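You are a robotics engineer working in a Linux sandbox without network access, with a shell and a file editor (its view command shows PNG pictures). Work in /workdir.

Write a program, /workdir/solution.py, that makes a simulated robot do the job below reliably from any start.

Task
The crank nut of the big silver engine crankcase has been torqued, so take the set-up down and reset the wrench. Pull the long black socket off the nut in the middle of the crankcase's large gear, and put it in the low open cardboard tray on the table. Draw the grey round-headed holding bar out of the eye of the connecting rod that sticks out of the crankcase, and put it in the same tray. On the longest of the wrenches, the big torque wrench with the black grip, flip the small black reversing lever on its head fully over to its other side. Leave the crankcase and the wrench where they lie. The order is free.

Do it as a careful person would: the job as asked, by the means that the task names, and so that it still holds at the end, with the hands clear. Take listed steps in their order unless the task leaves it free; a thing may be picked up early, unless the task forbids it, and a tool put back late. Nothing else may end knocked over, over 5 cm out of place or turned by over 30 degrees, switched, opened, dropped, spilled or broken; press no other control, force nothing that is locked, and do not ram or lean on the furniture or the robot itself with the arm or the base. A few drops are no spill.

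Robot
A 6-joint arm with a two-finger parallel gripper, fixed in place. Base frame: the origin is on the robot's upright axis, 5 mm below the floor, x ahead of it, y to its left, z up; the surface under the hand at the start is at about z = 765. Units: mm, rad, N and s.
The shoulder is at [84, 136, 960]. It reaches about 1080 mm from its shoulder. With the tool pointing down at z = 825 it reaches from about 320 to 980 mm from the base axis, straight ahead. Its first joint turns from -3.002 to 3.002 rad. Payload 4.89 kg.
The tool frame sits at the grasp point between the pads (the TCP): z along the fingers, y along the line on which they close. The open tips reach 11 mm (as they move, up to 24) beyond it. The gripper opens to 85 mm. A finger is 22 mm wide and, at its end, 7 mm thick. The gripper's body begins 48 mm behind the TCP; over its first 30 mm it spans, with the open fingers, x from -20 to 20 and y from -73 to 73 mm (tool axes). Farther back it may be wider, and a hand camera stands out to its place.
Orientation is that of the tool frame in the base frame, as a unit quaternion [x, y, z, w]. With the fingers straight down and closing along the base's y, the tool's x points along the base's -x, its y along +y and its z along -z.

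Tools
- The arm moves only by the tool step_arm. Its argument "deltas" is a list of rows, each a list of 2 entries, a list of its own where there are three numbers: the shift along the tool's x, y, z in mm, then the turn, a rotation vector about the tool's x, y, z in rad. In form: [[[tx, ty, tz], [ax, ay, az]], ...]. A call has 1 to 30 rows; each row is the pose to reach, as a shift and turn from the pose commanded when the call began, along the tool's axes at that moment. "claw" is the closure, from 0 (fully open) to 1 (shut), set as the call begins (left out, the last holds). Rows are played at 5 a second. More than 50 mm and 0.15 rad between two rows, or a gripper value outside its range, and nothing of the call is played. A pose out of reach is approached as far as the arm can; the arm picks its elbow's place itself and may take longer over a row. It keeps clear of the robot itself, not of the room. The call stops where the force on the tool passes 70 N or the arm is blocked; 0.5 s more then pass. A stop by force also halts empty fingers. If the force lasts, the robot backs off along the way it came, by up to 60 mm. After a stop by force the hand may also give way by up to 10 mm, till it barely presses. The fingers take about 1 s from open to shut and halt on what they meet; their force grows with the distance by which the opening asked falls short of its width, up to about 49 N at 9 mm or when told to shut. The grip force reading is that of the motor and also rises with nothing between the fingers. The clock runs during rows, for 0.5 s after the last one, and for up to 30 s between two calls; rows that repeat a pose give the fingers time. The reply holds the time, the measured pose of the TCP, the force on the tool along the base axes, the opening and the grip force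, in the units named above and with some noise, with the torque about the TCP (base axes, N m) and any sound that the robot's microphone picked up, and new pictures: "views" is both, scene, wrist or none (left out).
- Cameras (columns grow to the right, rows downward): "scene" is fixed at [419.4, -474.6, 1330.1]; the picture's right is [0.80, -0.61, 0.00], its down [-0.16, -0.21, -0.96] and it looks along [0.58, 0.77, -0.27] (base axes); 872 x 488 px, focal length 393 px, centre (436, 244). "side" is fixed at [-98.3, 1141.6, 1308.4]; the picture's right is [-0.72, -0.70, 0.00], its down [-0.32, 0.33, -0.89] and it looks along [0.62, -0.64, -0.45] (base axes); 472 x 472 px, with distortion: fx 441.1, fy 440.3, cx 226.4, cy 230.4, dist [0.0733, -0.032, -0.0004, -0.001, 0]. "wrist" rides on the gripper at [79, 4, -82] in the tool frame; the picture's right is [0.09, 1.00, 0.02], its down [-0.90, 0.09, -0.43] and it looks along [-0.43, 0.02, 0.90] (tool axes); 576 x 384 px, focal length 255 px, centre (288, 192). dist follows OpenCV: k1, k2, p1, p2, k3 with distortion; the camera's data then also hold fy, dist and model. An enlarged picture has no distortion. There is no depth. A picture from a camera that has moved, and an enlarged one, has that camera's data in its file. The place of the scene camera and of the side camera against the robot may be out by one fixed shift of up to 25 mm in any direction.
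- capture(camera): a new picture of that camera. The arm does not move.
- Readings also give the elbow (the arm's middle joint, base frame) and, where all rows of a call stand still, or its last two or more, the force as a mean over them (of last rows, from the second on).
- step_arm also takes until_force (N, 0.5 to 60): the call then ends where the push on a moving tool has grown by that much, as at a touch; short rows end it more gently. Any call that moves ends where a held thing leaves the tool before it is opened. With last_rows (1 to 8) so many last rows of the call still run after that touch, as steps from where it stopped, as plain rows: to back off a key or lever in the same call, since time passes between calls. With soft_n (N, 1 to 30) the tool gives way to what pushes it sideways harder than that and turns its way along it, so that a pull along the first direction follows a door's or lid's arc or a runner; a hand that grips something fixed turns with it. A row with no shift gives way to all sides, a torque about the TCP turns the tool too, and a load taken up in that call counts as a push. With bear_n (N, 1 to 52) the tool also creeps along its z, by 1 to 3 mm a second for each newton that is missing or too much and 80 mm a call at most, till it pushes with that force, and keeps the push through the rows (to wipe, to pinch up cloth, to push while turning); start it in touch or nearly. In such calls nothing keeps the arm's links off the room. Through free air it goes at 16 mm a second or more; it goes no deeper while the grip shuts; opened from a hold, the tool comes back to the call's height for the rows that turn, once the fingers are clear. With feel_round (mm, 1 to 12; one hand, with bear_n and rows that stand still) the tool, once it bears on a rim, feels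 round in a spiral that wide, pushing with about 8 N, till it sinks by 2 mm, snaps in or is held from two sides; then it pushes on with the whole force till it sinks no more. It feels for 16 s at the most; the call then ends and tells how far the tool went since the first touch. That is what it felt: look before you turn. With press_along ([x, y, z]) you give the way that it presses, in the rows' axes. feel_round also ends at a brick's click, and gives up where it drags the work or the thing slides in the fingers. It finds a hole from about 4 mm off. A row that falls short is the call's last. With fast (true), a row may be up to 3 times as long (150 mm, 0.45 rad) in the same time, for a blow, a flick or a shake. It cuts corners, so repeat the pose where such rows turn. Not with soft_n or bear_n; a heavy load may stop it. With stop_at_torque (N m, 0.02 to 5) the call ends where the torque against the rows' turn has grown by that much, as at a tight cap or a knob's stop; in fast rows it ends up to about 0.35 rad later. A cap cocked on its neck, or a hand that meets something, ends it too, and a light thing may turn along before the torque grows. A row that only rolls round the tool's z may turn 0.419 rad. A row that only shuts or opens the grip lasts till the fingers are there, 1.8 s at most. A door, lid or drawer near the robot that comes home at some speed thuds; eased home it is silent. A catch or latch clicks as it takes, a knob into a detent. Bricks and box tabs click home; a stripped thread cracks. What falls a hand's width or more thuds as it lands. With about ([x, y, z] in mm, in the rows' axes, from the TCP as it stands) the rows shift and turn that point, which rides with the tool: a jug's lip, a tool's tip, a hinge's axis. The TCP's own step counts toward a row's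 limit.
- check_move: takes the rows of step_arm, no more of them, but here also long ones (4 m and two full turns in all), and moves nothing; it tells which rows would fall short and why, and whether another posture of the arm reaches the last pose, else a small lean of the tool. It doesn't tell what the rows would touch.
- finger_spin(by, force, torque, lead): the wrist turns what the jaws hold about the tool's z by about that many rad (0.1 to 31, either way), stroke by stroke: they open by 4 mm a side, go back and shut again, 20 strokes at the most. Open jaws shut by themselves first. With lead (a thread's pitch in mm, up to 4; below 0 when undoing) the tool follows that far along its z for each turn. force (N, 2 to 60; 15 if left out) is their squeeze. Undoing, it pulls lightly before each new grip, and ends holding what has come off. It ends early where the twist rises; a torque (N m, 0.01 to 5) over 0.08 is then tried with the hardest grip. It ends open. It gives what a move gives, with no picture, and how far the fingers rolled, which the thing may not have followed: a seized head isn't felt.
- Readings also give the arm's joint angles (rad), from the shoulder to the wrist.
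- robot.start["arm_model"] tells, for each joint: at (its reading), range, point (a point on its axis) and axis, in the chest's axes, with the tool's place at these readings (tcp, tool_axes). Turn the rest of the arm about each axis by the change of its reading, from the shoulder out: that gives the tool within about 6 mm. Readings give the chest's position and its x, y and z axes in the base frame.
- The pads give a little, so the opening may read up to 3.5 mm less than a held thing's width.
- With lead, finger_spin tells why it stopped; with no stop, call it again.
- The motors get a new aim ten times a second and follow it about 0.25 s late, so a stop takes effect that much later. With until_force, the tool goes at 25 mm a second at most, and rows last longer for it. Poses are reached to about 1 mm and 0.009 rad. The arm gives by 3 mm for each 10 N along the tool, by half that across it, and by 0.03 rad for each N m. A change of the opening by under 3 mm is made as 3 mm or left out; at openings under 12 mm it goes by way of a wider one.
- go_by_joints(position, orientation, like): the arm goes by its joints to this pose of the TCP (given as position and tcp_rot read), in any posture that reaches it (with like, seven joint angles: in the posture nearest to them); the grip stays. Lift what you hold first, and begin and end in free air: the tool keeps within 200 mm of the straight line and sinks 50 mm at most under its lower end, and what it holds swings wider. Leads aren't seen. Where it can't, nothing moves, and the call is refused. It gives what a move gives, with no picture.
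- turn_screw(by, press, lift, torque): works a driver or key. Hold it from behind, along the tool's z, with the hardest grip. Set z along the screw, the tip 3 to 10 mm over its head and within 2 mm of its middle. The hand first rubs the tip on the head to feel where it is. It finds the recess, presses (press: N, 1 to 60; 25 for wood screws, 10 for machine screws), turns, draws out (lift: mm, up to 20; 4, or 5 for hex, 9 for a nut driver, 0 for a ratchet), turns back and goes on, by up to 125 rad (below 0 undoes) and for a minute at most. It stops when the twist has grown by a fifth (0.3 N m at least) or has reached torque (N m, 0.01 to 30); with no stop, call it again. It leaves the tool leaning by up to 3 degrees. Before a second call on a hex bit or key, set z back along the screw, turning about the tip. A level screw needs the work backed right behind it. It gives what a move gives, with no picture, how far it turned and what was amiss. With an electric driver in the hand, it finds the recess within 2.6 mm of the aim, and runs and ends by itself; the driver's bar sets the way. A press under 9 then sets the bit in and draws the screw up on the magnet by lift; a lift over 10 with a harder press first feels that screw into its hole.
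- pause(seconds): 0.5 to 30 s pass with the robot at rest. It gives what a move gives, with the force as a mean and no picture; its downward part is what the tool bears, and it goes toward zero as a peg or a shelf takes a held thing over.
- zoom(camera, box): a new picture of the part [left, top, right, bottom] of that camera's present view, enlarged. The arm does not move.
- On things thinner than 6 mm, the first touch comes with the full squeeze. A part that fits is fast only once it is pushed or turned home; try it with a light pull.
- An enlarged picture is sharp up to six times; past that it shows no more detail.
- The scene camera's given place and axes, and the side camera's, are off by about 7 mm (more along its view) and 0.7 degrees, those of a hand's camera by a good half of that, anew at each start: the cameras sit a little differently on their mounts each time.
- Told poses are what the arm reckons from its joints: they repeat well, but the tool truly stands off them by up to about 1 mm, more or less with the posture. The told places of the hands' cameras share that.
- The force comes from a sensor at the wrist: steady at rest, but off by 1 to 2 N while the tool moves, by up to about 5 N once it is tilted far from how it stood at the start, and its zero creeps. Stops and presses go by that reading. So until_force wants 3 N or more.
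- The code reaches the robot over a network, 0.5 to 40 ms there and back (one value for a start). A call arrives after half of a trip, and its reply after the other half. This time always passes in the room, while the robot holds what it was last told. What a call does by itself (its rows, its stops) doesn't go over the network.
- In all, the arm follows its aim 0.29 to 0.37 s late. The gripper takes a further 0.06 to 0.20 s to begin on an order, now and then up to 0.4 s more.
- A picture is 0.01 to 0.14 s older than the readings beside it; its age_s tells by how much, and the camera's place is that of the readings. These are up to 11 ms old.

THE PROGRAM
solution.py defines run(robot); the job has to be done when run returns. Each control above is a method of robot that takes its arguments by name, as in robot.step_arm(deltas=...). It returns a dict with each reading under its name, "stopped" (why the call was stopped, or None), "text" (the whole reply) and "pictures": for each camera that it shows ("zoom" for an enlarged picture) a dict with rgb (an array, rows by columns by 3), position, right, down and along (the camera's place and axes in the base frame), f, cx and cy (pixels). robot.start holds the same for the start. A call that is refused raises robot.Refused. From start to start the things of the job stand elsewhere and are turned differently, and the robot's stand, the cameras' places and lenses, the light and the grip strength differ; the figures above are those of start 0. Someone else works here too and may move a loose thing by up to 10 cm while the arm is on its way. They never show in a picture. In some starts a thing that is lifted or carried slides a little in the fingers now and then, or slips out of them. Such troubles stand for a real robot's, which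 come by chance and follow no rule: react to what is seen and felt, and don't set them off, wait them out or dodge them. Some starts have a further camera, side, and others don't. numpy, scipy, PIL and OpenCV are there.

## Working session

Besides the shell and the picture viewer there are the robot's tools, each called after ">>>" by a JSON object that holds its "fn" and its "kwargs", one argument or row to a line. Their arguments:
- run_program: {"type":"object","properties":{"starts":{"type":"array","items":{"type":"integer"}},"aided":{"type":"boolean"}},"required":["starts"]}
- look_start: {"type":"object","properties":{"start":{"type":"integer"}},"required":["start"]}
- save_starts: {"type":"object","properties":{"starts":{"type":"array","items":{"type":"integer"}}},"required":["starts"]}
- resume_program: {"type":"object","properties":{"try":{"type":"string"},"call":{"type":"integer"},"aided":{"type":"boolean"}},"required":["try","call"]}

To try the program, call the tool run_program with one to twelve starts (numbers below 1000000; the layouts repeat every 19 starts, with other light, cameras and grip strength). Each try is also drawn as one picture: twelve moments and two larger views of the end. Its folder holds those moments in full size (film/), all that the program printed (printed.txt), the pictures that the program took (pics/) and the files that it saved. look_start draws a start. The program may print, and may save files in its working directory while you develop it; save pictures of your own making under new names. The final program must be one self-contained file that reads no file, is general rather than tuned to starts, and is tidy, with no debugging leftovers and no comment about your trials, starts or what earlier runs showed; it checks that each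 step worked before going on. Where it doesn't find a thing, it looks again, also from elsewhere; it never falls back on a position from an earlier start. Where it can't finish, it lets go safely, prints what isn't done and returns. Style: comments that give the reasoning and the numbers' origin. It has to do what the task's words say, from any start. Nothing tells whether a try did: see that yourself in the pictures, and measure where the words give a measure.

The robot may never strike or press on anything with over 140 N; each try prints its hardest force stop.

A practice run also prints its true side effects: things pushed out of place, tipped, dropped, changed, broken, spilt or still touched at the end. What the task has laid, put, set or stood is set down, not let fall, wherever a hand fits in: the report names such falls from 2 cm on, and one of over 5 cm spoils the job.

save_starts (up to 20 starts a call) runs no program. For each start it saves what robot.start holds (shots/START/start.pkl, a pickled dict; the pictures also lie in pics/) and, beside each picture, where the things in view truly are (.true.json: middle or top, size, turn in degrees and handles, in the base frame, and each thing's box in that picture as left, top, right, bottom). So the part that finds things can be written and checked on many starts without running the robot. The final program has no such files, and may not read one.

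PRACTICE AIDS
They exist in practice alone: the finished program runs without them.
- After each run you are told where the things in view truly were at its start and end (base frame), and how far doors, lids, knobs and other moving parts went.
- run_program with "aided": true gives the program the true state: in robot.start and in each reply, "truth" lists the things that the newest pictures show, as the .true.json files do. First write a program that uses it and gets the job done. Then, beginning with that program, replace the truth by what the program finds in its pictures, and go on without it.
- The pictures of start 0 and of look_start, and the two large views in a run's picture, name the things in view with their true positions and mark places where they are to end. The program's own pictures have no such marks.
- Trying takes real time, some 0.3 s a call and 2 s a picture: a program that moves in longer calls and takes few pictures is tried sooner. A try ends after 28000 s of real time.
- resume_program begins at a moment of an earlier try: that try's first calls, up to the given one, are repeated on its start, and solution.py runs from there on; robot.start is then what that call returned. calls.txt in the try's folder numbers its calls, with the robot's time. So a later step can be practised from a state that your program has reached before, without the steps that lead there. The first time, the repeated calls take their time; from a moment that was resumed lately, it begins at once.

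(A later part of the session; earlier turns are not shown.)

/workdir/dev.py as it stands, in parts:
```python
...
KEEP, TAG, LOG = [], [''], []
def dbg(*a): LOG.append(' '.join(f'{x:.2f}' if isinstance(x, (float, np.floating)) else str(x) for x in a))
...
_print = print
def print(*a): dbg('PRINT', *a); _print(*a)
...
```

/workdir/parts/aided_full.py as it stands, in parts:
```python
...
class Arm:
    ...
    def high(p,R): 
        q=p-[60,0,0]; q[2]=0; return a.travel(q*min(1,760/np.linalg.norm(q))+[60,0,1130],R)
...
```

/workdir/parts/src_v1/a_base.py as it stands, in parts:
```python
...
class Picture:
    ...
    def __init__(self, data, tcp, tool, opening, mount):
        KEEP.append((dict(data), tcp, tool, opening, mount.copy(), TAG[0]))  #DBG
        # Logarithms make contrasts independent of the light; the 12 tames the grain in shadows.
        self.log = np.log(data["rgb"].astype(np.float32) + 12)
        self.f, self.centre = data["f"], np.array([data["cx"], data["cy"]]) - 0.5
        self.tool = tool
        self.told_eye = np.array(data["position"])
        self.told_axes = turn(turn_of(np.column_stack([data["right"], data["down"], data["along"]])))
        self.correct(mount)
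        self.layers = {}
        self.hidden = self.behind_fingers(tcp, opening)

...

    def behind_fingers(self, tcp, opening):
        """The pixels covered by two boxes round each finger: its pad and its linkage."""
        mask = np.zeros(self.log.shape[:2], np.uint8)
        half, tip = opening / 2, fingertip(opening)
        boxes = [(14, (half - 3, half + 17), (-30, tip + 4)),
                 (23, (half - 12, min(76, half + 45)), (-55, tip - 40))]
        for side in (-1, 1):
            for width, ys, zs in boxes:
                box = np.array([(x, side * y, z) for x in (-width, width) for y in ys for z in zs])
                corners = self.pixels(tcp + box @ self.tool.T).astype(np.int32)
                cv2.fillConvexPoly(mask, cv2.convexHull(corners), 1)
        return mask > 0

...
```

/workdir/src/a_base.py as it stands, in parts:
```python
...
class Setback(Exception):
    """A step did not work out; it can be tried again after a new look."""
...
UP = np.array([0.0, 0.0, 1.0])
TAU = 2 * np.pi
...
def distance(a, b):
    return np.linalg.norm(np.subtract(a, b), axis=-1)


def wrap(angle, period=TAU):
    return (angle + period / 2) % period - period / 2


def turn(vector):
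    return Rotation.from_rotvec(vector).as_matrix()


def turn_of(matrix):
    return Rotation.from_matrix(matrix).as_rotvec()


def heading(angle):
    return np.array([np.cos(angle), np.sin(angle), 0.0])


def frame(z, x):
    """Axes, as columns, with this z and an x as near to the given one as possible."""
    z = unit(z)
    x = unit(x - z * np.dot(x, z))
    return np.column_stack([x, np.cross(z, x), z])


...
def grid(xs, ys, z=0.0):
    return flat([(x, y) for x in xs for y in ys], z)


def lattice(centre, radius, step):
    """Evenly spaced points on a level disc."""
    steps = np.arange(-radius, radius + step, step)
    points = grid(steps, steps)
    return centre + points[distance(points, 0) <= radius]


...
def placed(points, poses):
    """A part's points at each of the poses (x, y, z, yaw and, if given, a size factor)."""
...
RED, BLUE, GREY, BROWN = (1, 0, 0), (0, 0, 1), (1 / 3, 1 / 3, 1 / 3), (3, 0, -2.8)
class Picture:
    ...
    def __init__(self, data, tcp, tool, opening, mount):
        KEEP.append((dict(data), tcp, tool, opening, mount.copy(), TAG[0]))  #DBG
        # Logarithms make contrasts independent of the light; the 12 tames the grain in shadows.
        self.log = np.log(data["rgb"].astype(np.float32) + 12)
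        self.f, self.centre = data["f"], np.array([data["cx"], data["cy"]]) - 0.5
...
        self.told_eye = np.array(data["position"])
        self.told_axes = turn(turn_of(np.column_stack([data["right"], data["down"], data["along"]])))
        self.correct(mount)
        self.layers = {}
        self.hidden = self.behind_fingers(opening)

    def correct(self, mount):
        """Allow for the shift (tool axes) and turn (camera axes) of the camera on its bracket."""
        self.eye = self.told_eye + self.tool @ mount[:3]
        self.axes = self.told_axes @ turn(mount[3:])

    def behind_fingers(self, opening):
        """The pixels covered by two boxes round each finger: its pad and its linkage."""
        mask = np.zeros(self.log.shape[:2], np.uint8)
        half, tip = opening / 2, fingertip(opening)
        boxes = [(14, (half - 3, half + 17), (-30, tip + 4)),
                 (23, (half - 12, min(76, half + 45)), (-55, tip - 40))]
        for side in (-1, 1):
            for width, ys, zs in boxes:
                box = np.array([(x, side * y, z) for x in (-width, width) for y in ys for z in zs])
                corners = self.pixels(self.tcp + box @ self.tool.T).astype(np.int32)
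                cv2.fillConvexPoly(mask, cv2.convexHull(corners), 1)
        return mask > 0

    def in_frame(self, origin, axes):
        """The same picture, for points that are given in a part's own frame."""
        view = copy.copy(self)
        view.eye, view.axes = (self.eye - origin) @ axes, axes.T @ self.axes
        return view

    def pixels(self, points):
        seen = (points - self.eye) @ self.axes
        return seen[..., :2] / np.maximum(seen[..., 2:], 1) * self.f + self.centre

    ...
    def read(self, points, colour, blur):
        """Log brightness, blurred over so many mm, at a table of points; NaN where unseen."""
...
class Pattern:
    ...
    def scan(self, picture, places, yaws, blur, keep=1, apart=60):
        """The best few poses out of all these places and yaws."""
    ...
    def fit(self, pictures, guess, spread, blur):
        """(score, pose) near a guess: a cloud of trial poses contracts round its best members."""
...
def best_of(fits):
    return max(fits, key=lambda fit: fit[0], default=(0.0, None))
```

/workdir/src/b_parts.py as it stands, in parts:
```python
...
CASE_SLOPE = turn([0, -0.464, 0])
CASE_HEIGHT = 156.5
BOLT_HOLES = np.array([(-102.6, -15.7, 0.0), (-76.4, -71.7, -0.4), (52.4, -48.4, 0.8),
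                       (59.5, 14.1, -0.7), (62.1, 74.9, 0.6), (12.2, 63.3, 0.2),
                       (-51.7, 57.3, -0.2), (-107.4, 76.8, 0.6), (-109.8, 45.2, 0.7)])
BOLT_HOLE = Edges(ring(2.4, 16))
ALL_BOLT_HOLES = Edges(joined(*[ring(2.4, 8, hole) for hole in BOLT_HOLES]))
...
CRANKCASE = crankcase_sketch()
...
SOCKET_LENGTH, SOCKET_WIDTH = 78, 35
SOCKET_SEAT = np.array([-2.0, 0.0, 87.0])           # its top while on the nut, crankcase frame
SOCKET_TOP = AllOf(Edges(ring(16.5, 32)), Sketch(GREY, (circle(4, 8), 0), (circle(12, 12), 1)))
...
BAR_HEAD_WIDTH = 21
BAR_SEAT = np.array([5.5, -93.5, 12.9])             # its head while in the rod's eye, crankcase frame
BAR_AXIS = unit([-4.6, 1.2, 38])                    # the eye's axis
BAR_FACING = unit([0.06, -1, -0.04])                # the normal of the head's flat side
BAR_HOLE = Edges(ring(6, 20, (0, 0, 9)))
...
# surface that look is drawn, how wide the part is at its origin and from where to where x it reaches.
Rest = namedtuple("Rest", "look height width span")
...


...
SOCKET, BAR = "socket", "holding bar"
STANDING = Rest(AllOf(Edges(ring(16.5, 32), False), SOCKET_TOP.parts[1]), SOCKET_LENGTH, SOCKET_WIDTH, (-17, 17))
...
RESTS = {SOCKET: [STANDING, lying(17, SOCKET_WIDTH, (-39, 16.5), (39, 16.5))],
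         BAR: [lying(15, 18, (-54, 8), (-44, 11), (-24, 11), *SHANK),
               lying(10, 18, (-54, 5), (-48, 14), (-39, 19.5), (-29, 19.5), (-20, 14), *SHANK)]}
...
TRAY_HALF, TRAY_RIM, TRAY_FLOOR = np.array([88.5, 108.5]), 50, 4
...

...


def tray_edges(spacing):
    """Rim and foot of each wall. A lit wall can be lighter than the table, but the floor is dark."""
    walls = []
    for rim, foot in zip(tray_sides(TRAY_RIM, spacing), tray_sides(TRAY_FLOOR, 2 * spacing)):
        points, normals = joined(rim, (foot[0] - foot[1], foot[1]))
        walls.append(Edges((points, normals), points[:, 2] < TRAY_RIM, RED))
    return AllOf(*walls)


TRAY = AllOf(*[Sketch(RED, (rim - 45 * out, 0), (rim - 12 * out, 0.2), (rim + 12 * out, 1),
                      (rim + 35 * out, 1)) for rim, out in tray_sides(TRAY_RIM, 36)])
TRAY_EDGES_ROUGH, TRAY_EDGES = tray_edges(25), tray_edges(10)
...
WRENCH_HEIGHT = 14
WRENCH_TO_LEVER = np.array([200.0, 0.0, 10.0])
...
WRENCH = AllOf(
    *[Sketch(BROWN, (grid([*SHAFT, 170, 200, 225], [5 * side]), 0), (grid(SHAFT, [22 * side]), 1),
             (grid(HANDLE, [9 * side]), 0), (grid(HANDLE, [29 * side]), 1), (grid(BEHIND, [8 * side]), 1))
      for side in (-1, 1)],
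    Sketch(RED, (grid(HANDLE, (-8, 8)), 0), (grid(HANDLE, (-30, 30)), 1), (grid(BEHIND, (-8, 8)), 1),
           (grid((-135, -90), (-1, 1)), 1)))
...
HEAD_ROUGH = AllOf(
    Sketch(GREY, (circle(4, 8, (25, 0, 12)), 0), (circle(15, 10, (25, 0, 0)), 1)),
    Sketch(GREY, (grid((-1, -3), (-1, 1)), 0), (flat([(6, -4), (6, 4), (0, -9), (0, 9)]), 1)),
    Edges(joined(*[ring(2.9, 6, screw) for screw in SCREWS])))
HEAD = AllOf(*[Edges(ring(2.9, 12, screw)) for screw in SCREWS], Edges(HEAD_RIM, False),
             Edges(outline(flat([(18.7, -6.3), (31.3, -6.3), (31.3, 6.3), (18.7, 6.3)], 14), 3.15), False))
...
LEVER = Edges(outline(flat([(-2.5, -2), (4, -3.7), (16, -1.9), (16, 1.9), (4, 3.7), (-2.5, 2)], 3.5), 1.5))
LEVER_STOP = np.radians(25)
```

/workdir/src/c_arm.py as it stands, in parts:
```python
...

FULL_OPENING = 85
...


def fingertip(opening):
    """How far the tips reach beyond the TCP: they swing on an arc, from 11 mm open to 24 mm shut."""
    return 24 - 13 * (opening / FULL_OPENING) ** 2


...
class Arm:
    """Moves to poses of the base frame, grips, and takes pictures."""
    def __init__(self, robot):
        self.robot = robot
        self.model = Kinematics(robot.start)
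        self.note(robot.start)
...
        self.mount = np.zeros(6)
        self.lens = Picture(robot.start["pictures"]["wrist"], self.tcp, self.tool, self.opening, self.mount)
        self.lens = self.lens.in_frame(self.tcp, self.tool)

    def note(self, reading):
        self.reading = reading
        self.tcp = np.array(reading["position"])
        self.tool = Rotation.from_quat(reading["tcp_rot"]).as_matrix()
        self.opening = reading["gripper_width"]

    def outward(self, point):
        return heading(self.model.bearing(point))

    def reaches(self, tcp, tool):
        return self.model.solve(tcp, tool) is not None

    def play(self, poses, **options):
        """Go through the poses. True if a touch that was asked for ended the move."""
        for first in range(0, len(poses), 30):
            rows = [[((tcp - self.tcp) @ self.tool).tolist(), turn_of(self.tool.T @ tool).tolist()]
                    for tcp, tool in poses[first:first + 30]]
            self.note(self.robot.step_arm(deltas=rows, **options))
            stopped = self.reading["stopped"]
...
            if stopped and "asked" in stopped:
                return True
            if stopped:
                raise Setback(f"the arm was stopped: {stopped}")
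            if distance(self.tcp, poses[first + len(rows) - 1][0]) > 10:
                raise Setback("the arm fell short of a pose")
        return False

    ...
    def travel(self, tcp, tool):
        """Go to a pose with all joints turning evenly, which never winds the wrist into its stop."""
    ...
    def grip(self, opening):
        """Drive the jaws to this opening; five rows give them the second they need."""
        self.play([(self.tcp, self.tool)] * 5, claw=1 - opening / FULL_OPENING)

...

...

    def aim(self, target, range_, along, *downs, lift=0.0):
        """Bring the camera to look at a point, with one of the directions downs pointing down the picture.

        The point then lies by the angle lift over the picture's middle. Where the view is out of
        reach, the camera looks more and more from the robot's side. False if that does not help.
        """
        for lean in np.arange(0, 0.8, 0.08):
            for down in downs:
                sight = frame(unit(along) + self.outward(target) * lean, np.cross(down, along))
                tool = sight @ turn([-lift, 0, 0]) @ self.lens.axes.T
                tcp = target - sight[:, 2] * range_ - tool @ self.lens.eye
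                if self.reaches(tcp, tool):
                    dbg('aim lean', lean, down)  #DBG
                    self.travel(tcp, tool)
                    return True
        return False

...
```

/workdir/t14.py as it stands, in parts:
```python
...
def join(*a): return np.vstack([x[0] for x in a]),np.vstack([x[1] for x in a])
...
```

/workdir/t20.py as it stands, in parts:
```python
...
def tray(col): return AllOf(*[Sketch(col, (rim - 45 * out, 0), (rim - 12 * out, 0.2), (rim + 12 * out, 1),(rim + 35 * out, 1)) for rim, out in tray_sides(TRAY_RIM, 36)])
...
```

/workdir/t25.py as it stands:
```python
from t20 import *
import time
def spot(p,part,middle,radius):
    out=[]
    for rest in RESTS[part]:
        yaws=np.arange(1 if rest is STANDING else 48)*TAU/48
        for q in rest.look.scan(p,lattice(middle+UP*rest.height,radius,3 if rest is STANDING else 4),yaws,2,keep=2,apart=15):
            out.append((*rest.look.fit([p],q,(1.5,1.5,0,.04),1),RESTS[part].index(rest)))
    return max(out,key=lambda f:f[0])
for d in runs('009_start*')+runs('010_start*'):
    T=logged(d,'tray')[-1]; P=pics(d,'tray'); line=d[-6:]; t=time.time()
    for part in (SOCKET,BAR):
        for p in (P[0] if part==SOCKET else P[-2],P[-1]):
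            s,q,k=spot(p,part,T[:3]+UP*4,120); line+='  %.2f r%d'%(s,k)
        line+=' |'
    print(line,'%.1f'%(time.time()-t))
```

```bash
cd /workdir && cat > src/d_bench.py <<'E'
# ----------------------------------------------------------------------------------- finding

CLEAR = 340      # TCP height over the table at which a hanging bar clears the tallest bottles (225)


class Bench:
    """Finds the things on the table and keeps what is known of them."""

    def __init__(self, arm):
        self.arm = arm
        self.table = 765.0                  # the stated height, until the crankcase is measured
        self.origin = self.axes = None      # the crankcase's frame
        self.seated = {}                    # the socket's top and the bar's head, if seen in their seats
        self.tray = self.tray_picture = None
        self.head = self.head_picture = self.lever = None
        self.overviews = []                 # the first ones, against which a fallen part stands out

    def overhead(self, point, tool):
        """The place at carrying height over a point, or as near to it as the arm reaches."""
        tcp = np.r_[point[:2], max(point[2], self.table + CLEAR)]
        for _ in range(20):
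            if self.arm.reaches(tcp + self.arm.outward(tcp) * 10, tool):
                break
            tcp -= self.arm.outward(tcp) * 15
        return tcp

    def rise(self):
        """Back the hand out along its fingers and up, to where it can swing freely."""
        arm = self.arm
        if arm.tcp[2] < self.table + CLEAR - 60:
            arm.line(arm.tcp - arm.tool[:, 2] * 60)
            arm.line(self.overhead(arm.tcp, arm.tool))

    def go_over(self, tcp, tool):
        """Go to a pose by way of the carrying height."""
        self.rise()
        self.arm.travel(self.overhead(tcp, tool), tool)
        self.arm.line(tcp, tool)

    def look_down(self, point):
        """Look straight down. The more the hand is rolled round, the nearer its wrist stays to the robot."""
        self.rise()
        bearing = self.arm.model.bearing(point)
        return self.arm.aim(point, 390, -UP, *[heading(bearing + roll) for roll in (1.6, 2.0, 2.4, 2.8)])

    def search(self, name, pattern, height, step, yaws, least, confirm):
        """Take overviews further and further to both sides, until confirm accepts a likely pose."""
        arm = self.arm
        self.rise()
        first = arm.model.bearing(arm.tcp if self.origin is None else self.origin)
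        for reach, swing in [(r, s) for r in (790, 640) for s in (0, 0.4, -0.4, -0.8, 0.8, 1.2, -1.2)]:
            out = heading(first + swing)
            TAG[0] = 'overview'  #DBG
            middle = arm.model.base + out * reach + UP * self.table
            if not arm.aim(middle, 740, out * 0.58 - UP, out):
                continue
            picture = arm.picture()
            if self.tray is None:
                self.overviews.insert(0, (middle, picture))
            places = lattice(arm.model.base + UP * (self.table + height), 1080, step)
            fits = [pattern.fit([picture], pose, (6, 6, 0, 0.06), 2.5)
                    for pose in pattern.scan(picture, places, yaws, 5, keep=4)]
            dbg(name, 'swing', swing, sorted(fits, key=lambda fit: -fit[0])[:2])  #DBG
            score, pose = best_of(fits)
            if score > least and confirm(pose):
                return
        raise Setback(f"the {name} is nowhere to be seen")

    def find_crankcase(self):
        # The sketch rates the crankcase over 0.6, other things under 0.55.
        self.search("crankcase", CRANKCASE, CASE_HEIGHT, 12, np.arange(36) * TAU / 36, 0.55,
                    self.measure_crankcase)

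    def sight_holes(self, picture):
        """{index: pixel} of the bolt holes, which may together be off by 12 mm and 4 degrees."""
        view = picture.in_frame(self.origin, self.axes)
        sightings = {}
        for pose in ALL_BOLT_HOLES.scan(view, lattice(np.zeros(3), 12, 1), np.arange(-5, 6) * 0.015, 1.2):
            pose = ALL_BOLT_HOLES.fit([view], pose, (0.7, 0.7, 4, 0.007), 1)[1]
            for i, hole in enumerate(placed(BOLT_HOLES, pose)[0]):
                score, at = BOLT_HOLE.fit([view], np.r_[hole, 0], (0.7, 0.7, 0, 0), 0.7)
                if score > 0.55:
                    sightings[i] = view.pixels(at[:3])
        return sightings

    def measure_crankcase(self, pose):
        """Measure the crankcase from four sides, and the socket and the bar on it."""
        arm = self.arm
        known = self.origin, self.axes, arm.mount
        self.origin, self.axes = pose[:3], turn(UP * pose[3]) @ CASE_SLOPE
        views = []
        # Rolling and tilting the camera between views separates its own error from the part's
        # place. The last view faces the flat side of the bar's head. Directions: crankcase frame.
        for along, down in (((0, 0, -1), (1, 0.5, 0)), ((0, -0.25, -1), (0.5, -1, 0)),
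                            ((-0.1, 0.4, -1), (-0.5, 1, 0)), ((-0.1, 0.9, -1), (1, 0.5, 0))):
            middle = self.origin + self.axes @ (-15, -10, 0)
            TAG[0] = 'case'  #DBG
            if not arm.aim(middle, 320, self.axes @ along, self.axes @ down):
                continue
            picture = arm.picture(middle, 120)
            if not views:
                pose = CRANKCASE.fit([picture], pose, (8, 8, 8, 0.06), 2)[1]
                self.origin, self.axes = pose[:3], turn(UP * pose[3]) @ CASE_SLOPE
            views.append((picture, self.sight_holes(picture)))
            dbg('holes', sorted(views[-1][1]))  #DBG
            if len(views[0][1]) < 5:
                break
            misfit = self.adjust(views)
            dbg('adjust', misfit, self.origin, arm.mount * [1, 1, 1, 1e3, 1e3, 1e3], turn_of(self.axes) * 1e3)  #DBG
        if sum(len(holes) >= 4 for _, holes in views) < 3 or misfit > 0.8:
            self.origin, self.axes, arm.mount = known
            return False
        self.table = self.origin[2] - CASE_HEIGHT
        self.see_seats([picture.in_frame(self.origin, self.axes) for picture, _ in views])
        return True

    def adjust(self, views):
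        """Fit the crankcase's frame and the camera's mount to the sightings; gives the misfit in pixels."""
        def misses(x):
            axes = self.axes @ turn(x[3:6])
            holes = self.origin + x[:3] + BOLT_HOLES @ axes.T
            # Each term is in units of its usual error: the mount's 3 mm and 5 mrad, the slope's
            # 10 mrad and a sighting's 0.3 pixels.
            terms = [x[6:9] / 3, x[9:] / 0.005, (axes[2] - CASE_SLOPE[2]) / 0.01]
            for picture, sightings in views:
                picture.correct(x[6:])
                terms += [(picture.pixels(holes[i]) - pixel) / 0.3 for i, pixel in sightings.items()]
            return np.concatenate(terms)

        x = least_squares(misses, np.zeros(12), x_scale="jac", loss="soft_l1", f_scale=2).x
        misfit = 0.3 * np.median(np.abs(misses(x)[9:]))
        self.origin, self.axes, self.arm.mount = self.origin + x[:3], self.axes @ turn(x[3:6]), x[6:]
        return misfit

    def see_seats(self, views):
        """Note the socket's top and the bar's head, as far as they show in their seats."""
        self.seated = {}
        score, top = SOCKET_TOP.fit(views, np.r_[SOCKET_SEAT, 0], (3, 3, 6, 0), 0.7)
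        dbg('socket top', score, top)  #DBG
        if score > 0.4:
            self.seated[SOCKET] = top[:3]
        side = frame(BAR_FACING, BAR_AXIS)
        score, hole = BAR_HOLE.fit([views[-1].in_frame(BAR_SEAT, side)], np.zeros(4), (4, 4, 0, 0), 0.7)
        dbg('bar hole', score, hole)  #DBG
        if score > 0.5:
            self.seated[BAR] = BAR_SEAT + side @ hole[:3]

    def check_crankcase(self):
        """From where the hand is, make sure that the crankcase still lies as it was measured."""
        TAG[0] = 'check_case'  #DBG
        view = self.arm.picture(self.origin, 130).in_frame(self.origin, self.axes)
        score, shift = ALL_BOLT_HOLES.fit([view], np.zeros(4), (0.5, 0.5, 0, 0), 0.8)
        dbg('check case', score, shift)  #DBG
        # The socket and the fingers hide up to half of the holes.
        if score < 0.25 or distance(shift[:2], 0) > 3:
            raise Setback("the crankcase has been moved")

    def find_tray(self):
        """Look at the tray where it was, since it may have been moved, or else search for it."""
        if self.tray is None or not self.measure_tray(self.tray):
            self.search("tray", TRAY, 0, 15, np.arange(15) * np.pi / 15, 0.53, self.measure_tray)

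    def fit_tray(self, picture, near):
        """(score, pose) of the tray within 120 mm of a place. Other things score under 0.3."""
        places = lattice(np.r_[near[:2], self.table], 120, 5)
        poses = TRAY_EDGES_ROUGH.scan(picture, places, np.arange(45) * np.pi / 45, 2.5, keep=5, apart=12)
        fits = [TRAY_EDGES.fit([picture], np.r_[rough, 1], (3, 3, 0, 0.03, 0.02), 1) for rough in poses]
        dbg(TAG[0], *best_of(fit for fit in fits if abs(fit[1][4] - 1) < 0.09))  #DBG
        return best_of(fit for fit in fits if abs(fit[1][4] - 1) < 0.09)

    def measure_tray(self, pose):
        arm = self.arm
        self.rise()
        for _ in range(3):
            middle, out = np.r_[pose[:2], self.table], arm.outward(pose)
            # In the picture's upper half the tray is clear of the fingers and of what they hold.
            TAG[0] = 'tray'  #DBG
            if not arm.aim(middle + UP * TRAY_RIM, 460, out * 0.3 - UP, out, lift=0.27):
                return False
            picture = arm.picture(middle, 170)
            score, pose = self.fit_tray(picture, middle)
            if score > 0.3 and distance(pose[:3], middle) < 40:
                self.tray, self.tray_picture = pose, picture
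                return True
            if score < 0.2 or distance(pose[:3], middle) < 40:
                return False
        return False

    def tray_stayed(self):
        """Measure the tray anew, if possible from where the hand is; True if it stands as before."""
        before = self.tray
        TAG[0] = 'check_tray'  #DBG
        score, pose = self.fit_tray(self.arm.picture(), before)
        if score < 0.2 or tray_shift(before, pose) > 15:
            self.find_tray()
        return tray_shift(before, self.tray) < 10

    def tray_room(self, points):
        """How far inside the tray's walls these points lie."""
        local = (points - self.tray[:3]) @ turn(UP * self.tray[3])
        return (TRAY_HALF * self.tray[4] - np.abs(local[..., :2])).min(axis=-1)

    def spot(self, part, picture, places):
        """The part, if it rests on one of these points of a surface; else None."""
        fits = []
        for rest in RESTS[part]:
            yaws = np.arange(1 if rest is STANDING else 40) * TAU / 40
            for rough in rest.look.scan(picture, places + UP * rest.height, yaws, 2, keep=2, apart=15):
                score, pose = rest.look.fit([picture], rough, (1.5, 1.5, 0, 0.05), 1)
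                fits.append((score, Sighting(rest, pose, picture)))
        dbg('spot', part, [(s, RESTS[part].index(f.rest), f.pose) for s, f in sorted(fits, key=lambda fit: -fit[0])[:2]])  #DBG
        score, sighting = best_of(fits)
        return sighting if score > 0.57 else None

    def in_tray(self, part):
        """The part, if the last picture of the tray shows it in there."""
        places = lattice(self.tray[:3] + UP * TRAY_FLOOR, 140, 4)
        return self.spot(part, self.tray_picture, places[self.tray_room(places) > 8])

    def changes(self):
        """Retake the first overviews, and give the places on the table that look different now."""
        steps = np.arange(-600, 601, 4)
        for middle, before in self.overviews[:3]:
            self.rise()
            self.arm.travel(before.tcp, before.tool)
            before.correct(self.arm.mount)
            TAG[0] = 'changes'  #DBG
            now, table = self.arm.picture(), (middle + grid(steps, steps)).reshape(len(steps), -1, 3)
            change = np.stack([now.read(table, colour, 4) - before.read(table, colour, 4)
                               for colour in (RED, BROWN)], axis=-1)
            changed = np.nan_to_num(distance(change, np.nanmedian(change, axis=(0, 1)))) > 0.45
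            count, labels = cv2.connectedComponents(changed.astype(np.uint8))
            patches = sorted((table[labels == k] for k in range(1, count)), key=len, reverse=True)
            dbg('patches', [(len(p), p.mean(axis=0)) for p in patches[:6]])  #DBG
            # Either part covers some 120 of these points.
            yield from (np.r_[patch.mean(axis=0)[:2], self.table] for patch in patches[:4] if len(patch) > 30)

    def find_fallen(self, part):
        """Look for a part that has slipped out. Only what is new counts, so no look-alike is taken."""
        tried = []
        for place in self.changes():
            if all(distance(place, other) > 30 for other in tried) and self.look_down(place):
                tried.append(place)
                TAG[0] = 'fallen'  #DBG
                sighting = self.spot(part, self.arm.picture(place, 120), lattice(place, 70, 4))
                if sighting:
                    return sighting
        return None

    def find_head(self):
        """Look at the wrench's head where it was, or else search for the wrench; sets the lever's angle."""
        if self.head is None or not self.measure_head(self.head):
            self.search("big torque wrench", WRENCH, WRENCH_HEIGHT, 10, np.arange(90) * TAU / 90, 0.6,
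                        lambda pose: self.measure_head(np.r_[placed([WRENCH_TO_LEVER], pose)[0, 0], pose[3]]))

    def measure_head(self, pose):
        """From straight above the polished face is bright, and its height does not shift its place."""
        TAG[0] = 'head'  #DBG
        middle = pose[:3] + heading(pose[3]) * 12
        if not self.look_down(middle):
            return False
        picture = self.arm.picture(middle, 70)
        poses = HEAD_ROUGH.scan(picture, lattice(pose[:3], 60, 1.5), pose[3] + np.arange(-4, 5) * 0.08,
                                1.2, keep=3, apart=5)
        score, head = best_of(HEAD.fit([picture], rough, (0.8, 0.8, 0, 0.04), 0.5) for rough in poses)
        dbg('head', score, head)  #DBG
        if score < 0.45:
            return False
        angles = head[3] + np.pi + np.radians(np.arange(-35, 36))
        score, lever = best_of(LEVER.fit([picture], rough, (0.3, 0.3, 0, 0.03), 0.4)
                               for rough in LEVER.scan(picture, head[None, :3], angles, 0.5))
        if score < 0.4:
            return False
        self.head, self.lever, self.head_picture = head, wrap(lever[3] - head[3] - np.pi), picture
        dbg('lever', score, np.degrees(self.lever))  #DBG
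        return True


E
cat > src/e_job.py <<'E'
# ----------------------------------------------------------------------------------- the job

LEAN = 0.26      # the fingers point this much away from the robot, which adds 60 mm to its reach
BAR_REACH = 105  # from the TCP to the bar's tip, when it is held by its head

# How to take a part, and what follows for putting it down: it then hangs so far under the TCP,
# and comes to rest over this span ahead of it. tip_first: it has to be laid over after it touches.
Grasp = namedtuple("Grasp", "tcp tool width way_out hang span tip_first")


def leaning(ahead, up=UP, lean=LEAN):
    """The tool pointing down and a little ahead, closing sideways, with the camera behind it."""
    return frame(ahead * np.tan(lean) - up, -ahead)


class Job:
    """The three steps. Each can be begun anew after a setback, and returns once it is seen to be done."""

    def __init__(self, robot):
        self.arm = Arm(robot)
        self.bench = Bench(self.arm)
        self.seats_known = False
        self.grasp = None           # of the part that was taken last
        self.taken = set()          # the parts that have been in the hand
        self.stowed = {}            # sightings of those that lie in the tray
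        self.ahead = None           # the tray's axis along which parts are laid
        self.lever_goal = None

    def stow(self, part):
        """Bring a part into the tray, from wherever it is."""
        if not self.arm.holding:
            grasp = self.locate(part)
            if grasp is None:
                return
            self.take(part, grasp)
        for _ in range(4):
            spot, tool = self.choose_spot()
            # From 70 mm short of the tray's middle and 230 mm up, the camera sees all four walls.
            short = 70 + (spot - self.bench.tray[:3]) @ self.ahead
            self.bench.go_over(spot - self.ahead * short + UP * 230, tool)
            if self.bench.tray_stayed():
                break
        self.put_down(spot, tool, slack=35)
        self.look_into_tray()
        if part not in self.stowed:
            raise Setback(f"the {part} does not show in the tray")

    def look_into_tray(self):
        self.bench.find_tray()
        sightings = {part: self.bench.in_tray(part) for part in self.taken}
        self.stowed = {part: sighting for part, sighting in sightings.items() if sighting}

    def locate(self, part):
        """Find a part, bring the hand over it and give the grasp; None if it lies in the tray already."""
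        bench = self.bench
        if not self.seats_known:
            bench.find_crankcase()
            self.seats_known = True
            self.look_into_tray()
        if part in self.stowed:
            return None
        sighting = bench.find_fallen(part) if part not in bench.seated and self.taken else None
        # A part that shows nowhere is felt for in its seat, where it may just have turned.
        return self.over_fallen(sighting) if sighting else self.over_seat(part)

    def over_seat(self, part):
        bench = self.bench
        if part == SOCKET:
            # The pads then cover the socket's upper half.
            uphill, _, axis = bench.axes.T
            tcp = bench.origin + bench.axes @ bench.seated.get(part, SOCKET_SEAT) - axis * 18
            grasp = Grasp(tcp, leaning(uphill, axis), SOCKET_WIDTH, axis, SOCKET_LENGTH - 18, (-17, 17), False)
        else:
            # From straight above, flat on the head's sides, with the tips short of the rod.
            facing = bench.axes @ BAR_FACING
            down = frame(facing, -UP)[:, 0]
            tcp = bench.origin + bench.axes @ bench.seated.get(part, BAR_SEAT) - down * 12
            grasp = Grasp(tcp, frame(down, np.cross(down, facing)), BAR_HEAD_WIDTH, bench.axes @ BAR_AXIS,
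                          85, (-48, 78), True)
        bench.go_over(grasp.tcp - grasp.tool[:, 2] * 95, grasp.tool)
        bench.check_crankcase()
        return grasp

    def over_fallen(self, sighting):
        """A second picture, from over the part, tells how high it lies and that it is still there."""
        arm, (rest, pose, picture) = self.arm, sighting
        out = arm.outward(pose)
        sense = 1 if heading(pose[3]) @ out > 0 else -1
        tool = leaning(out if rest is STANDING else heading(pose[3]) * sense)
        self.bench.go_over(pose[:3] - tool[:, 2] * 130, tool)
        TAG[0] = 'fallen_near'  #DBG
        score, pose = rest.look.fit([picture, arm.picture(pose[:3], 90)], pose, (1, 1, 4, 0.02), 1)
        dbg('fallen near', score, pose - sighting.pose)  #DBG
        if score < 0.45:
            raise Setback("the fallen part has moved")
        if rest is STANDING:
            return Grasp(pose[:3] - UP * 18, tool, rest.width, UP, SOCKET_LENGTH - 18, rest.span, False)
        # The fingertips end 5 mm under the part's axis.
        tcp = pose[:3] - tool[:, 2] * (fingertip(rest.width) - 5)
        span = np.sort(np.multiply(rest.span, sense)) + 5
        return Grasp(tcp, tool, rest.width, UP, tcp[2] - pose[2] + rest.height, span, False)

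    def take(self, part, grasp):
        arm = self.arm
        arm.line(grasp.tcp - grasp.tool[:, 2] * 90, grasp.tool)
        arm.grip(grasp.width + 20)
        arm.line(grasp.tcp, grasp.tool, step=5, until_force=8)
        if distance(arm.tcp, grasp.tcp) > 5:
            raise Setback(f"the hand met something on its way to the {part}")
        arm.grip(0)
        self.taken.add(part)
        if abs(arm.opening - grasp.width) > 4:
            arm.grip(grasp.width + 20)
            raise Setback(f"the fingers missed the {part}")
        self.grasp, arm.holding = grasp, True
        # A tight fit takes up to 49 N. Both parts are free after 60 mm.
        if arm.line(arm.tcp + grasp.way_out * 60, step=5, until_force=55):
            arm.release(grasp.width + 20)
            raise Setback(f"the {part} is stuck")
        arm.line(arm.tcp + grasp.way_out * 80)

    def choose_spot(self):
        """Where on the tray's floor, and with the tool how, to put down the part in the hand."""
        arm, bench, grasp = self.arm, self.bench, self.grasp
        middle = bench.tray[:3] + UP * TRAY_FLOOR
        wish = arm.outward(middle) if self.ahead is None else self.ahead
        self.ahead = ahead = max((heading(bench.tray[3] + k * TAU / 4) for k in range(4)), key=lambda d: d @ wish)
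        side = np.cross(UP, ahead)
        # The tray may jut over the table's edge, so the first part goes to the crankcase's side.
        # A standing socket goes ahead, where the hand that lays the bar does not come.
        first = side * np.sign(side @ (bench.origin - middle)) * 42 + ahead * (25 if np.ptp(grasp.span) < 40 else 0)
        centres = middle + grid(range(-66, 67, 6), range(-66, 67, 6)) @ np.array([ahead, side, UP])
        prints = centres[:, None] + np.outer(np.linspace(-0.5, 0.5, 7) * np.ptp(grasp.span), ahead)
        # The opening fingers take 42 mm to either side, and their linkage 55 more than the other part's 17.
        cramped = np.maximum(15 - bench.tray_room(prints).min(axis=1), 42 - bench.tray_room(centres)).clip(0) * 2
        for other in self.stowed.values():
            points = placed(grid(np.linspace(*other.rest.span, 7), [0]), other.pose)[0]
            cramped += (72 - distance(prints[:, :, None, :2], points[:, :2]).min(axis=(1, 2))).clip(0)
        cost = 5 * cramped + distance(centres, middle + (0 if self.stowed else first))
        for centre in centres[np.argsort(cost)]:
            spot = centre - ahead * np.mean(grasp.span)
            # Leaning 0.1 further, a socket still rights itself.
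            for tool in (leaning(ahead), turn(np.cross(arm.outward(spot), UP) * 0.1) @ leaning(ahead)):
                if arm.reaches(spot + UP * (grasp.hang + 70), tool):
                    dbg('spot at', (centre - middle) @ ahead, (centre - middle) @ side, cost.min())  #DBG
                    return spot, tool
        raise Setback("the tray is out of reach")

    def put_down(self, spot, tool, slack):
        """Lower the part until it touches, and let go unless that is more than slack mm too high."""
        arm, grasp = self.arm, self.grasp
        # Feeling begins high enough for a part that has slid down in the fingers, or meets the rim.
        arm.line(spot + UP * (grasp.hang + 70), tool)
        touched = arm.line(spot + UP * 10, tool, step=3.7, until_force=3.5)
        dbg('H', arm.tcp[2] - spot[2], grasp.hang)  #DBG
        if not touched or arm.tcp[2] - spot[2] > grasp.hang + slack:
            raise Setback("the part did not come down on the tray's floor")
        if grasp.tip_first:
            # In a light grip the bar swivels between the pads while its head is lowered round its tip.
            arm.grip(BAR_HEAD_WIDTH - 2)
            slope = np.arccos(np.clip((arm.tcp[2] - spot[2] - 15) / BAR_REACH, 0, 1))
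            arc = [BAR_REACH * (UP * np.cos(a) - self.ahead * np.sin(a)) for a in np.linspace(slope, 1.65, 26)]
            if not arm.play([(arm.tcp + point - arc[0], tool) for point in arc[1:]], until_force=16):
                raise Setback("the bar's head did not come down")
            dbg('H', arm.tcp[2] - spot[2])  #DBG
        arm.release(max(40, grasp.width + 13))

    def flip_lever(self):
        """Pinch the lever at its pivot and roll it over to its other stop."""
        arm, bench = self.arm, self.bench
        bench.rise()
        arm.grip(FULL_OPENING)
        bench.find_head()
        if self.lever_goal is None:
            self.lever_goal = -np.copysign(LEVER_STOP, bench.lever)
        along = heading(bench.head[3] + np.pi + bench.lever)
        tool = frame(-UP, along)
        # 3 mm from the pivot the lever is widest, and the fingers clear the square drive.
        bench.go_over(bench.head[:3] + along * 3 + UP * 110, tool)
        TAG[0] = 'head_near'  #DBG
        picture = arm.picture(bench.head[:3], 45)
        head = HEAD.fit([picture, bench.head_picture], bench.head, (0.5, 0.5, 1.5, 0.01), 0.5)[1]
        dbg('near', HEAD.score([picture], head, 0.5)[0], head - bench.head)  #DBG
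        if HEAD.score([picture], head, 0.5)[0] < 0.3:
            raise Setback("the wrench has been moved")
        pivot = head[:3]
        arm.grip(16)
        on_face = pivot + along * 3 + UP * fingertip(16)
        arm.line(on_face + UP * 20, tool)
        touched = arm.line(on_face - UP * 8, tool, step=1.5, until_force=4)
        dbg('H', arm.tcp[2] - on_face[2])  #DBG
        if not touched or arm.tcp[2] > on_face[2] + 8:
            raise Setback("the fingers did not come down on the wrench's head")
        arm.line(arm.tcp + UP * 1.2, tool)
        arm.grip(4)
        if not 5 < arm.opening < 10:
            arm.grip(16)
            raise Setback("the fingers missed the lever")
        # Turning 2.5 degrees too far takes up the give of pads and arm, so the lever meets its stop.
        swing = self.lever_goal + np.copysign(np.radians(2.5), self.lever_goal) - bench.lever
        turns = [turn(UP * angle) for angle in np.linspace(0, swing, 30)[1:]]
        arm.play([(pivot + t @ (arm.tcp - pivot), t @ arm.tool) for t in turns], stop_at_torque=1.2)
        arm.grip(16)
        bench.rise()
        arm.grip(FULL_OPENING)
        bench.find_head()
        # Pictures give the lever's angle to within 2 degrees.
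        if abs(bench.lever - self.lever_goal) > np.radians(3):
            raise Setback("the lever is not at its stop")

    def collect(self):
        """After a setback: come to rest, get clear, and trust nothing that was seen before."""
        self.seats_known = False
        self.arm.settle()
        self.bench.rise()
        self.arm.grip(0 if self.arm.holding else FULL_OPENING)

    def let_go(self):
        """Set a part that is still in the hand down where the tray was seen last."""
        if self.arm.holding:
            spot, tool = self.choose_spot()
            self.bench.go_over(spot + UP * (self.grasp.hang + 70), tool)
            self.put_down(spot, tool, slack=70)
        self.bench.rise()

    def attempt(self, step, *arguments):
        """Try a step up to five times; True if it worked."""
        for number in range(5):
            try:
                if number:
                    self.collect()
                step(*arguments)
                return True
            except (Setback, self.arm.robot.Refused) as trouble:
                print(f"Setback: {trouble}.")
        return False


def run(robot):
    job = Job(robot)
    for part in (SOCKET, BAR):
        if not job.arm.holding and not job.attempt(job.stow, part):
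            job.attempt(job.let_go)
    undone = [f"the {part} is not seen in the tray" for part in (SOCKET, BAR) if part not in job.stowed]
    if job.arm.holding or not job.attempt(job.flip_lever):
        job.attempt(job.let_go)
        undone.append("the reversing lever is not seen at its other stop")
    print("Not done: " + "; ".join(undone) + "." if undone else "Done: socket and bar are in the tray, the lever is over.")
E
python - <<'E'
def sub(path,old,new):
    s=open(path).read(); assert s.count(old)==1,(path,old,s.count(old)); open(path,'w').write(s.replace(old,new))
sub('src/a_base.py','        self.tool = tool\n','        self.tcp, self.tool = tcp, tool\n')
sub('src/a_base.py','self.behind_fingers(tcp, opening)','self.behind_fingers(opening)')
sub('src/a_base.py','behind_fingers(self, tcp, opening)','behind_fingers(self, opening)')
sub('src/a_base.py','self.pixels(tcp + box','self.pixels(self.tcp + box')
sub('src/b_parts.py','''Rest = namedtuple("Rest", "look height width span")
''','''Rest = namedtuple("Rest", "look height width span")
Sighting = namedtuple("Sighting", "rest pose picture")
''')
sub('src/b_parts.py','''def tray_edges(spacing):''','''def tray_shift(a, b):
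    """About how far the tray's walls lie apart in two poses."""
    return distance(a[:2], b[:2]) + TRAY_HALF[0] * abs(wrap(a[3] - b[3], np.pi))


def tray_edges(spacing):''')
P='src/c_arm.py'
sub(P,'''        self.mount = np.zeros(6)
''','''        self.holding = False
        self.mount = np.zeros(6)
''')
sub(P,'''            if stopped and "asked" in stopped:''','''            if self.holding and self.opening < EMPTY:
                raise Setback("the part has slipped out of the fingers")
            if stopped and "asked" in stopped:''')
sub(P,'''FULL_OPENING = 85
''','''FULL_OPENING = 85
EMPTY = 8        # jaws that close further hold neither part: the bar's tip is 14 thick
''')
sub(P,'''    def aim(''','''    def release(self, opening):
        self.holding = False
        self.grip(opening)

    def settle(self):
        """Stand still until the jaws tell whether they still hold something."""
        self.note(self.robot.pause(seconds=1.5))
        self.holding = self.holding and self.opening >= EMPTY

    def aim(''')
E
cat > drop.py <<'E'
# deliberate drops: which part and when follows from the start's lens data (a hash), for practice
_take = Job.take
STATE = {}
def scenario(spy):
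    return int(abs(spy.start['position'][0] * 7 + spy.start['pictures']['wrist']['f'] * 1000 + spy.start['pictures']['wrist']['position'][0] * 10)) 
def slip(arm):
    r = arm.robot.r
    z = [[[0, 0, 0], [0, 0, 0]]]
    r.step_arm(deltas=z * 6, claw=1 - (arm.opening + 14) / 85)
    arm.note(r.step_arm(deltas=z * 6, claw=1.0))
    dbg('DROPPED at', arm.tcp, arm.opening)
PLAN = {}   # part -> where
def take(self, part, grasp):
    arm = self.arm
    if not STATE:
        k = scenario(arm.robot); STATE['k'] = k
        PLAN[SOCKET] = WHERE[k % len(WHERE)]; PLAN[BAR] = WHERE[k // 7 % len(WHERE)]; _print('PLAN', PLAN)
    where = PLAN.pop(part, None)
    if where is None: return _take(self, part, grasp)
    if isinstance(where, int):
        line = arm.line
        def cut(tcp, tool=None, step=30, **o):
            if o.get('until_force') == 55:
                del arm.line
                line(arm.tcp + grasp.way_out * where, step=5, **o); slip(arm)
            return line(tcp, tool, step, **o)
        arm.line = cut
        return _take(self, part, grasp)
    _take(self, part, grasp)
    spot, tool = self.choose_spot()
    goal = self.bench.overhead(spot - self.ahead * 60, tool)
    if where == 'tray': self.bench.go_over(spot - self.ahead * 60 + UP * 230, tool)
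    else: arm.travel(arm.tcp + (goal - arm.tcp) * where, tool)
    slip(arm)
Job.take = take
Job.flip_lever = lambda self: None
WHERE = [25, 50, 90, 140, 0.4, 0.7, 'tray']
E
./build.sh dev drop.py
```

```text
1138 solution.py
```

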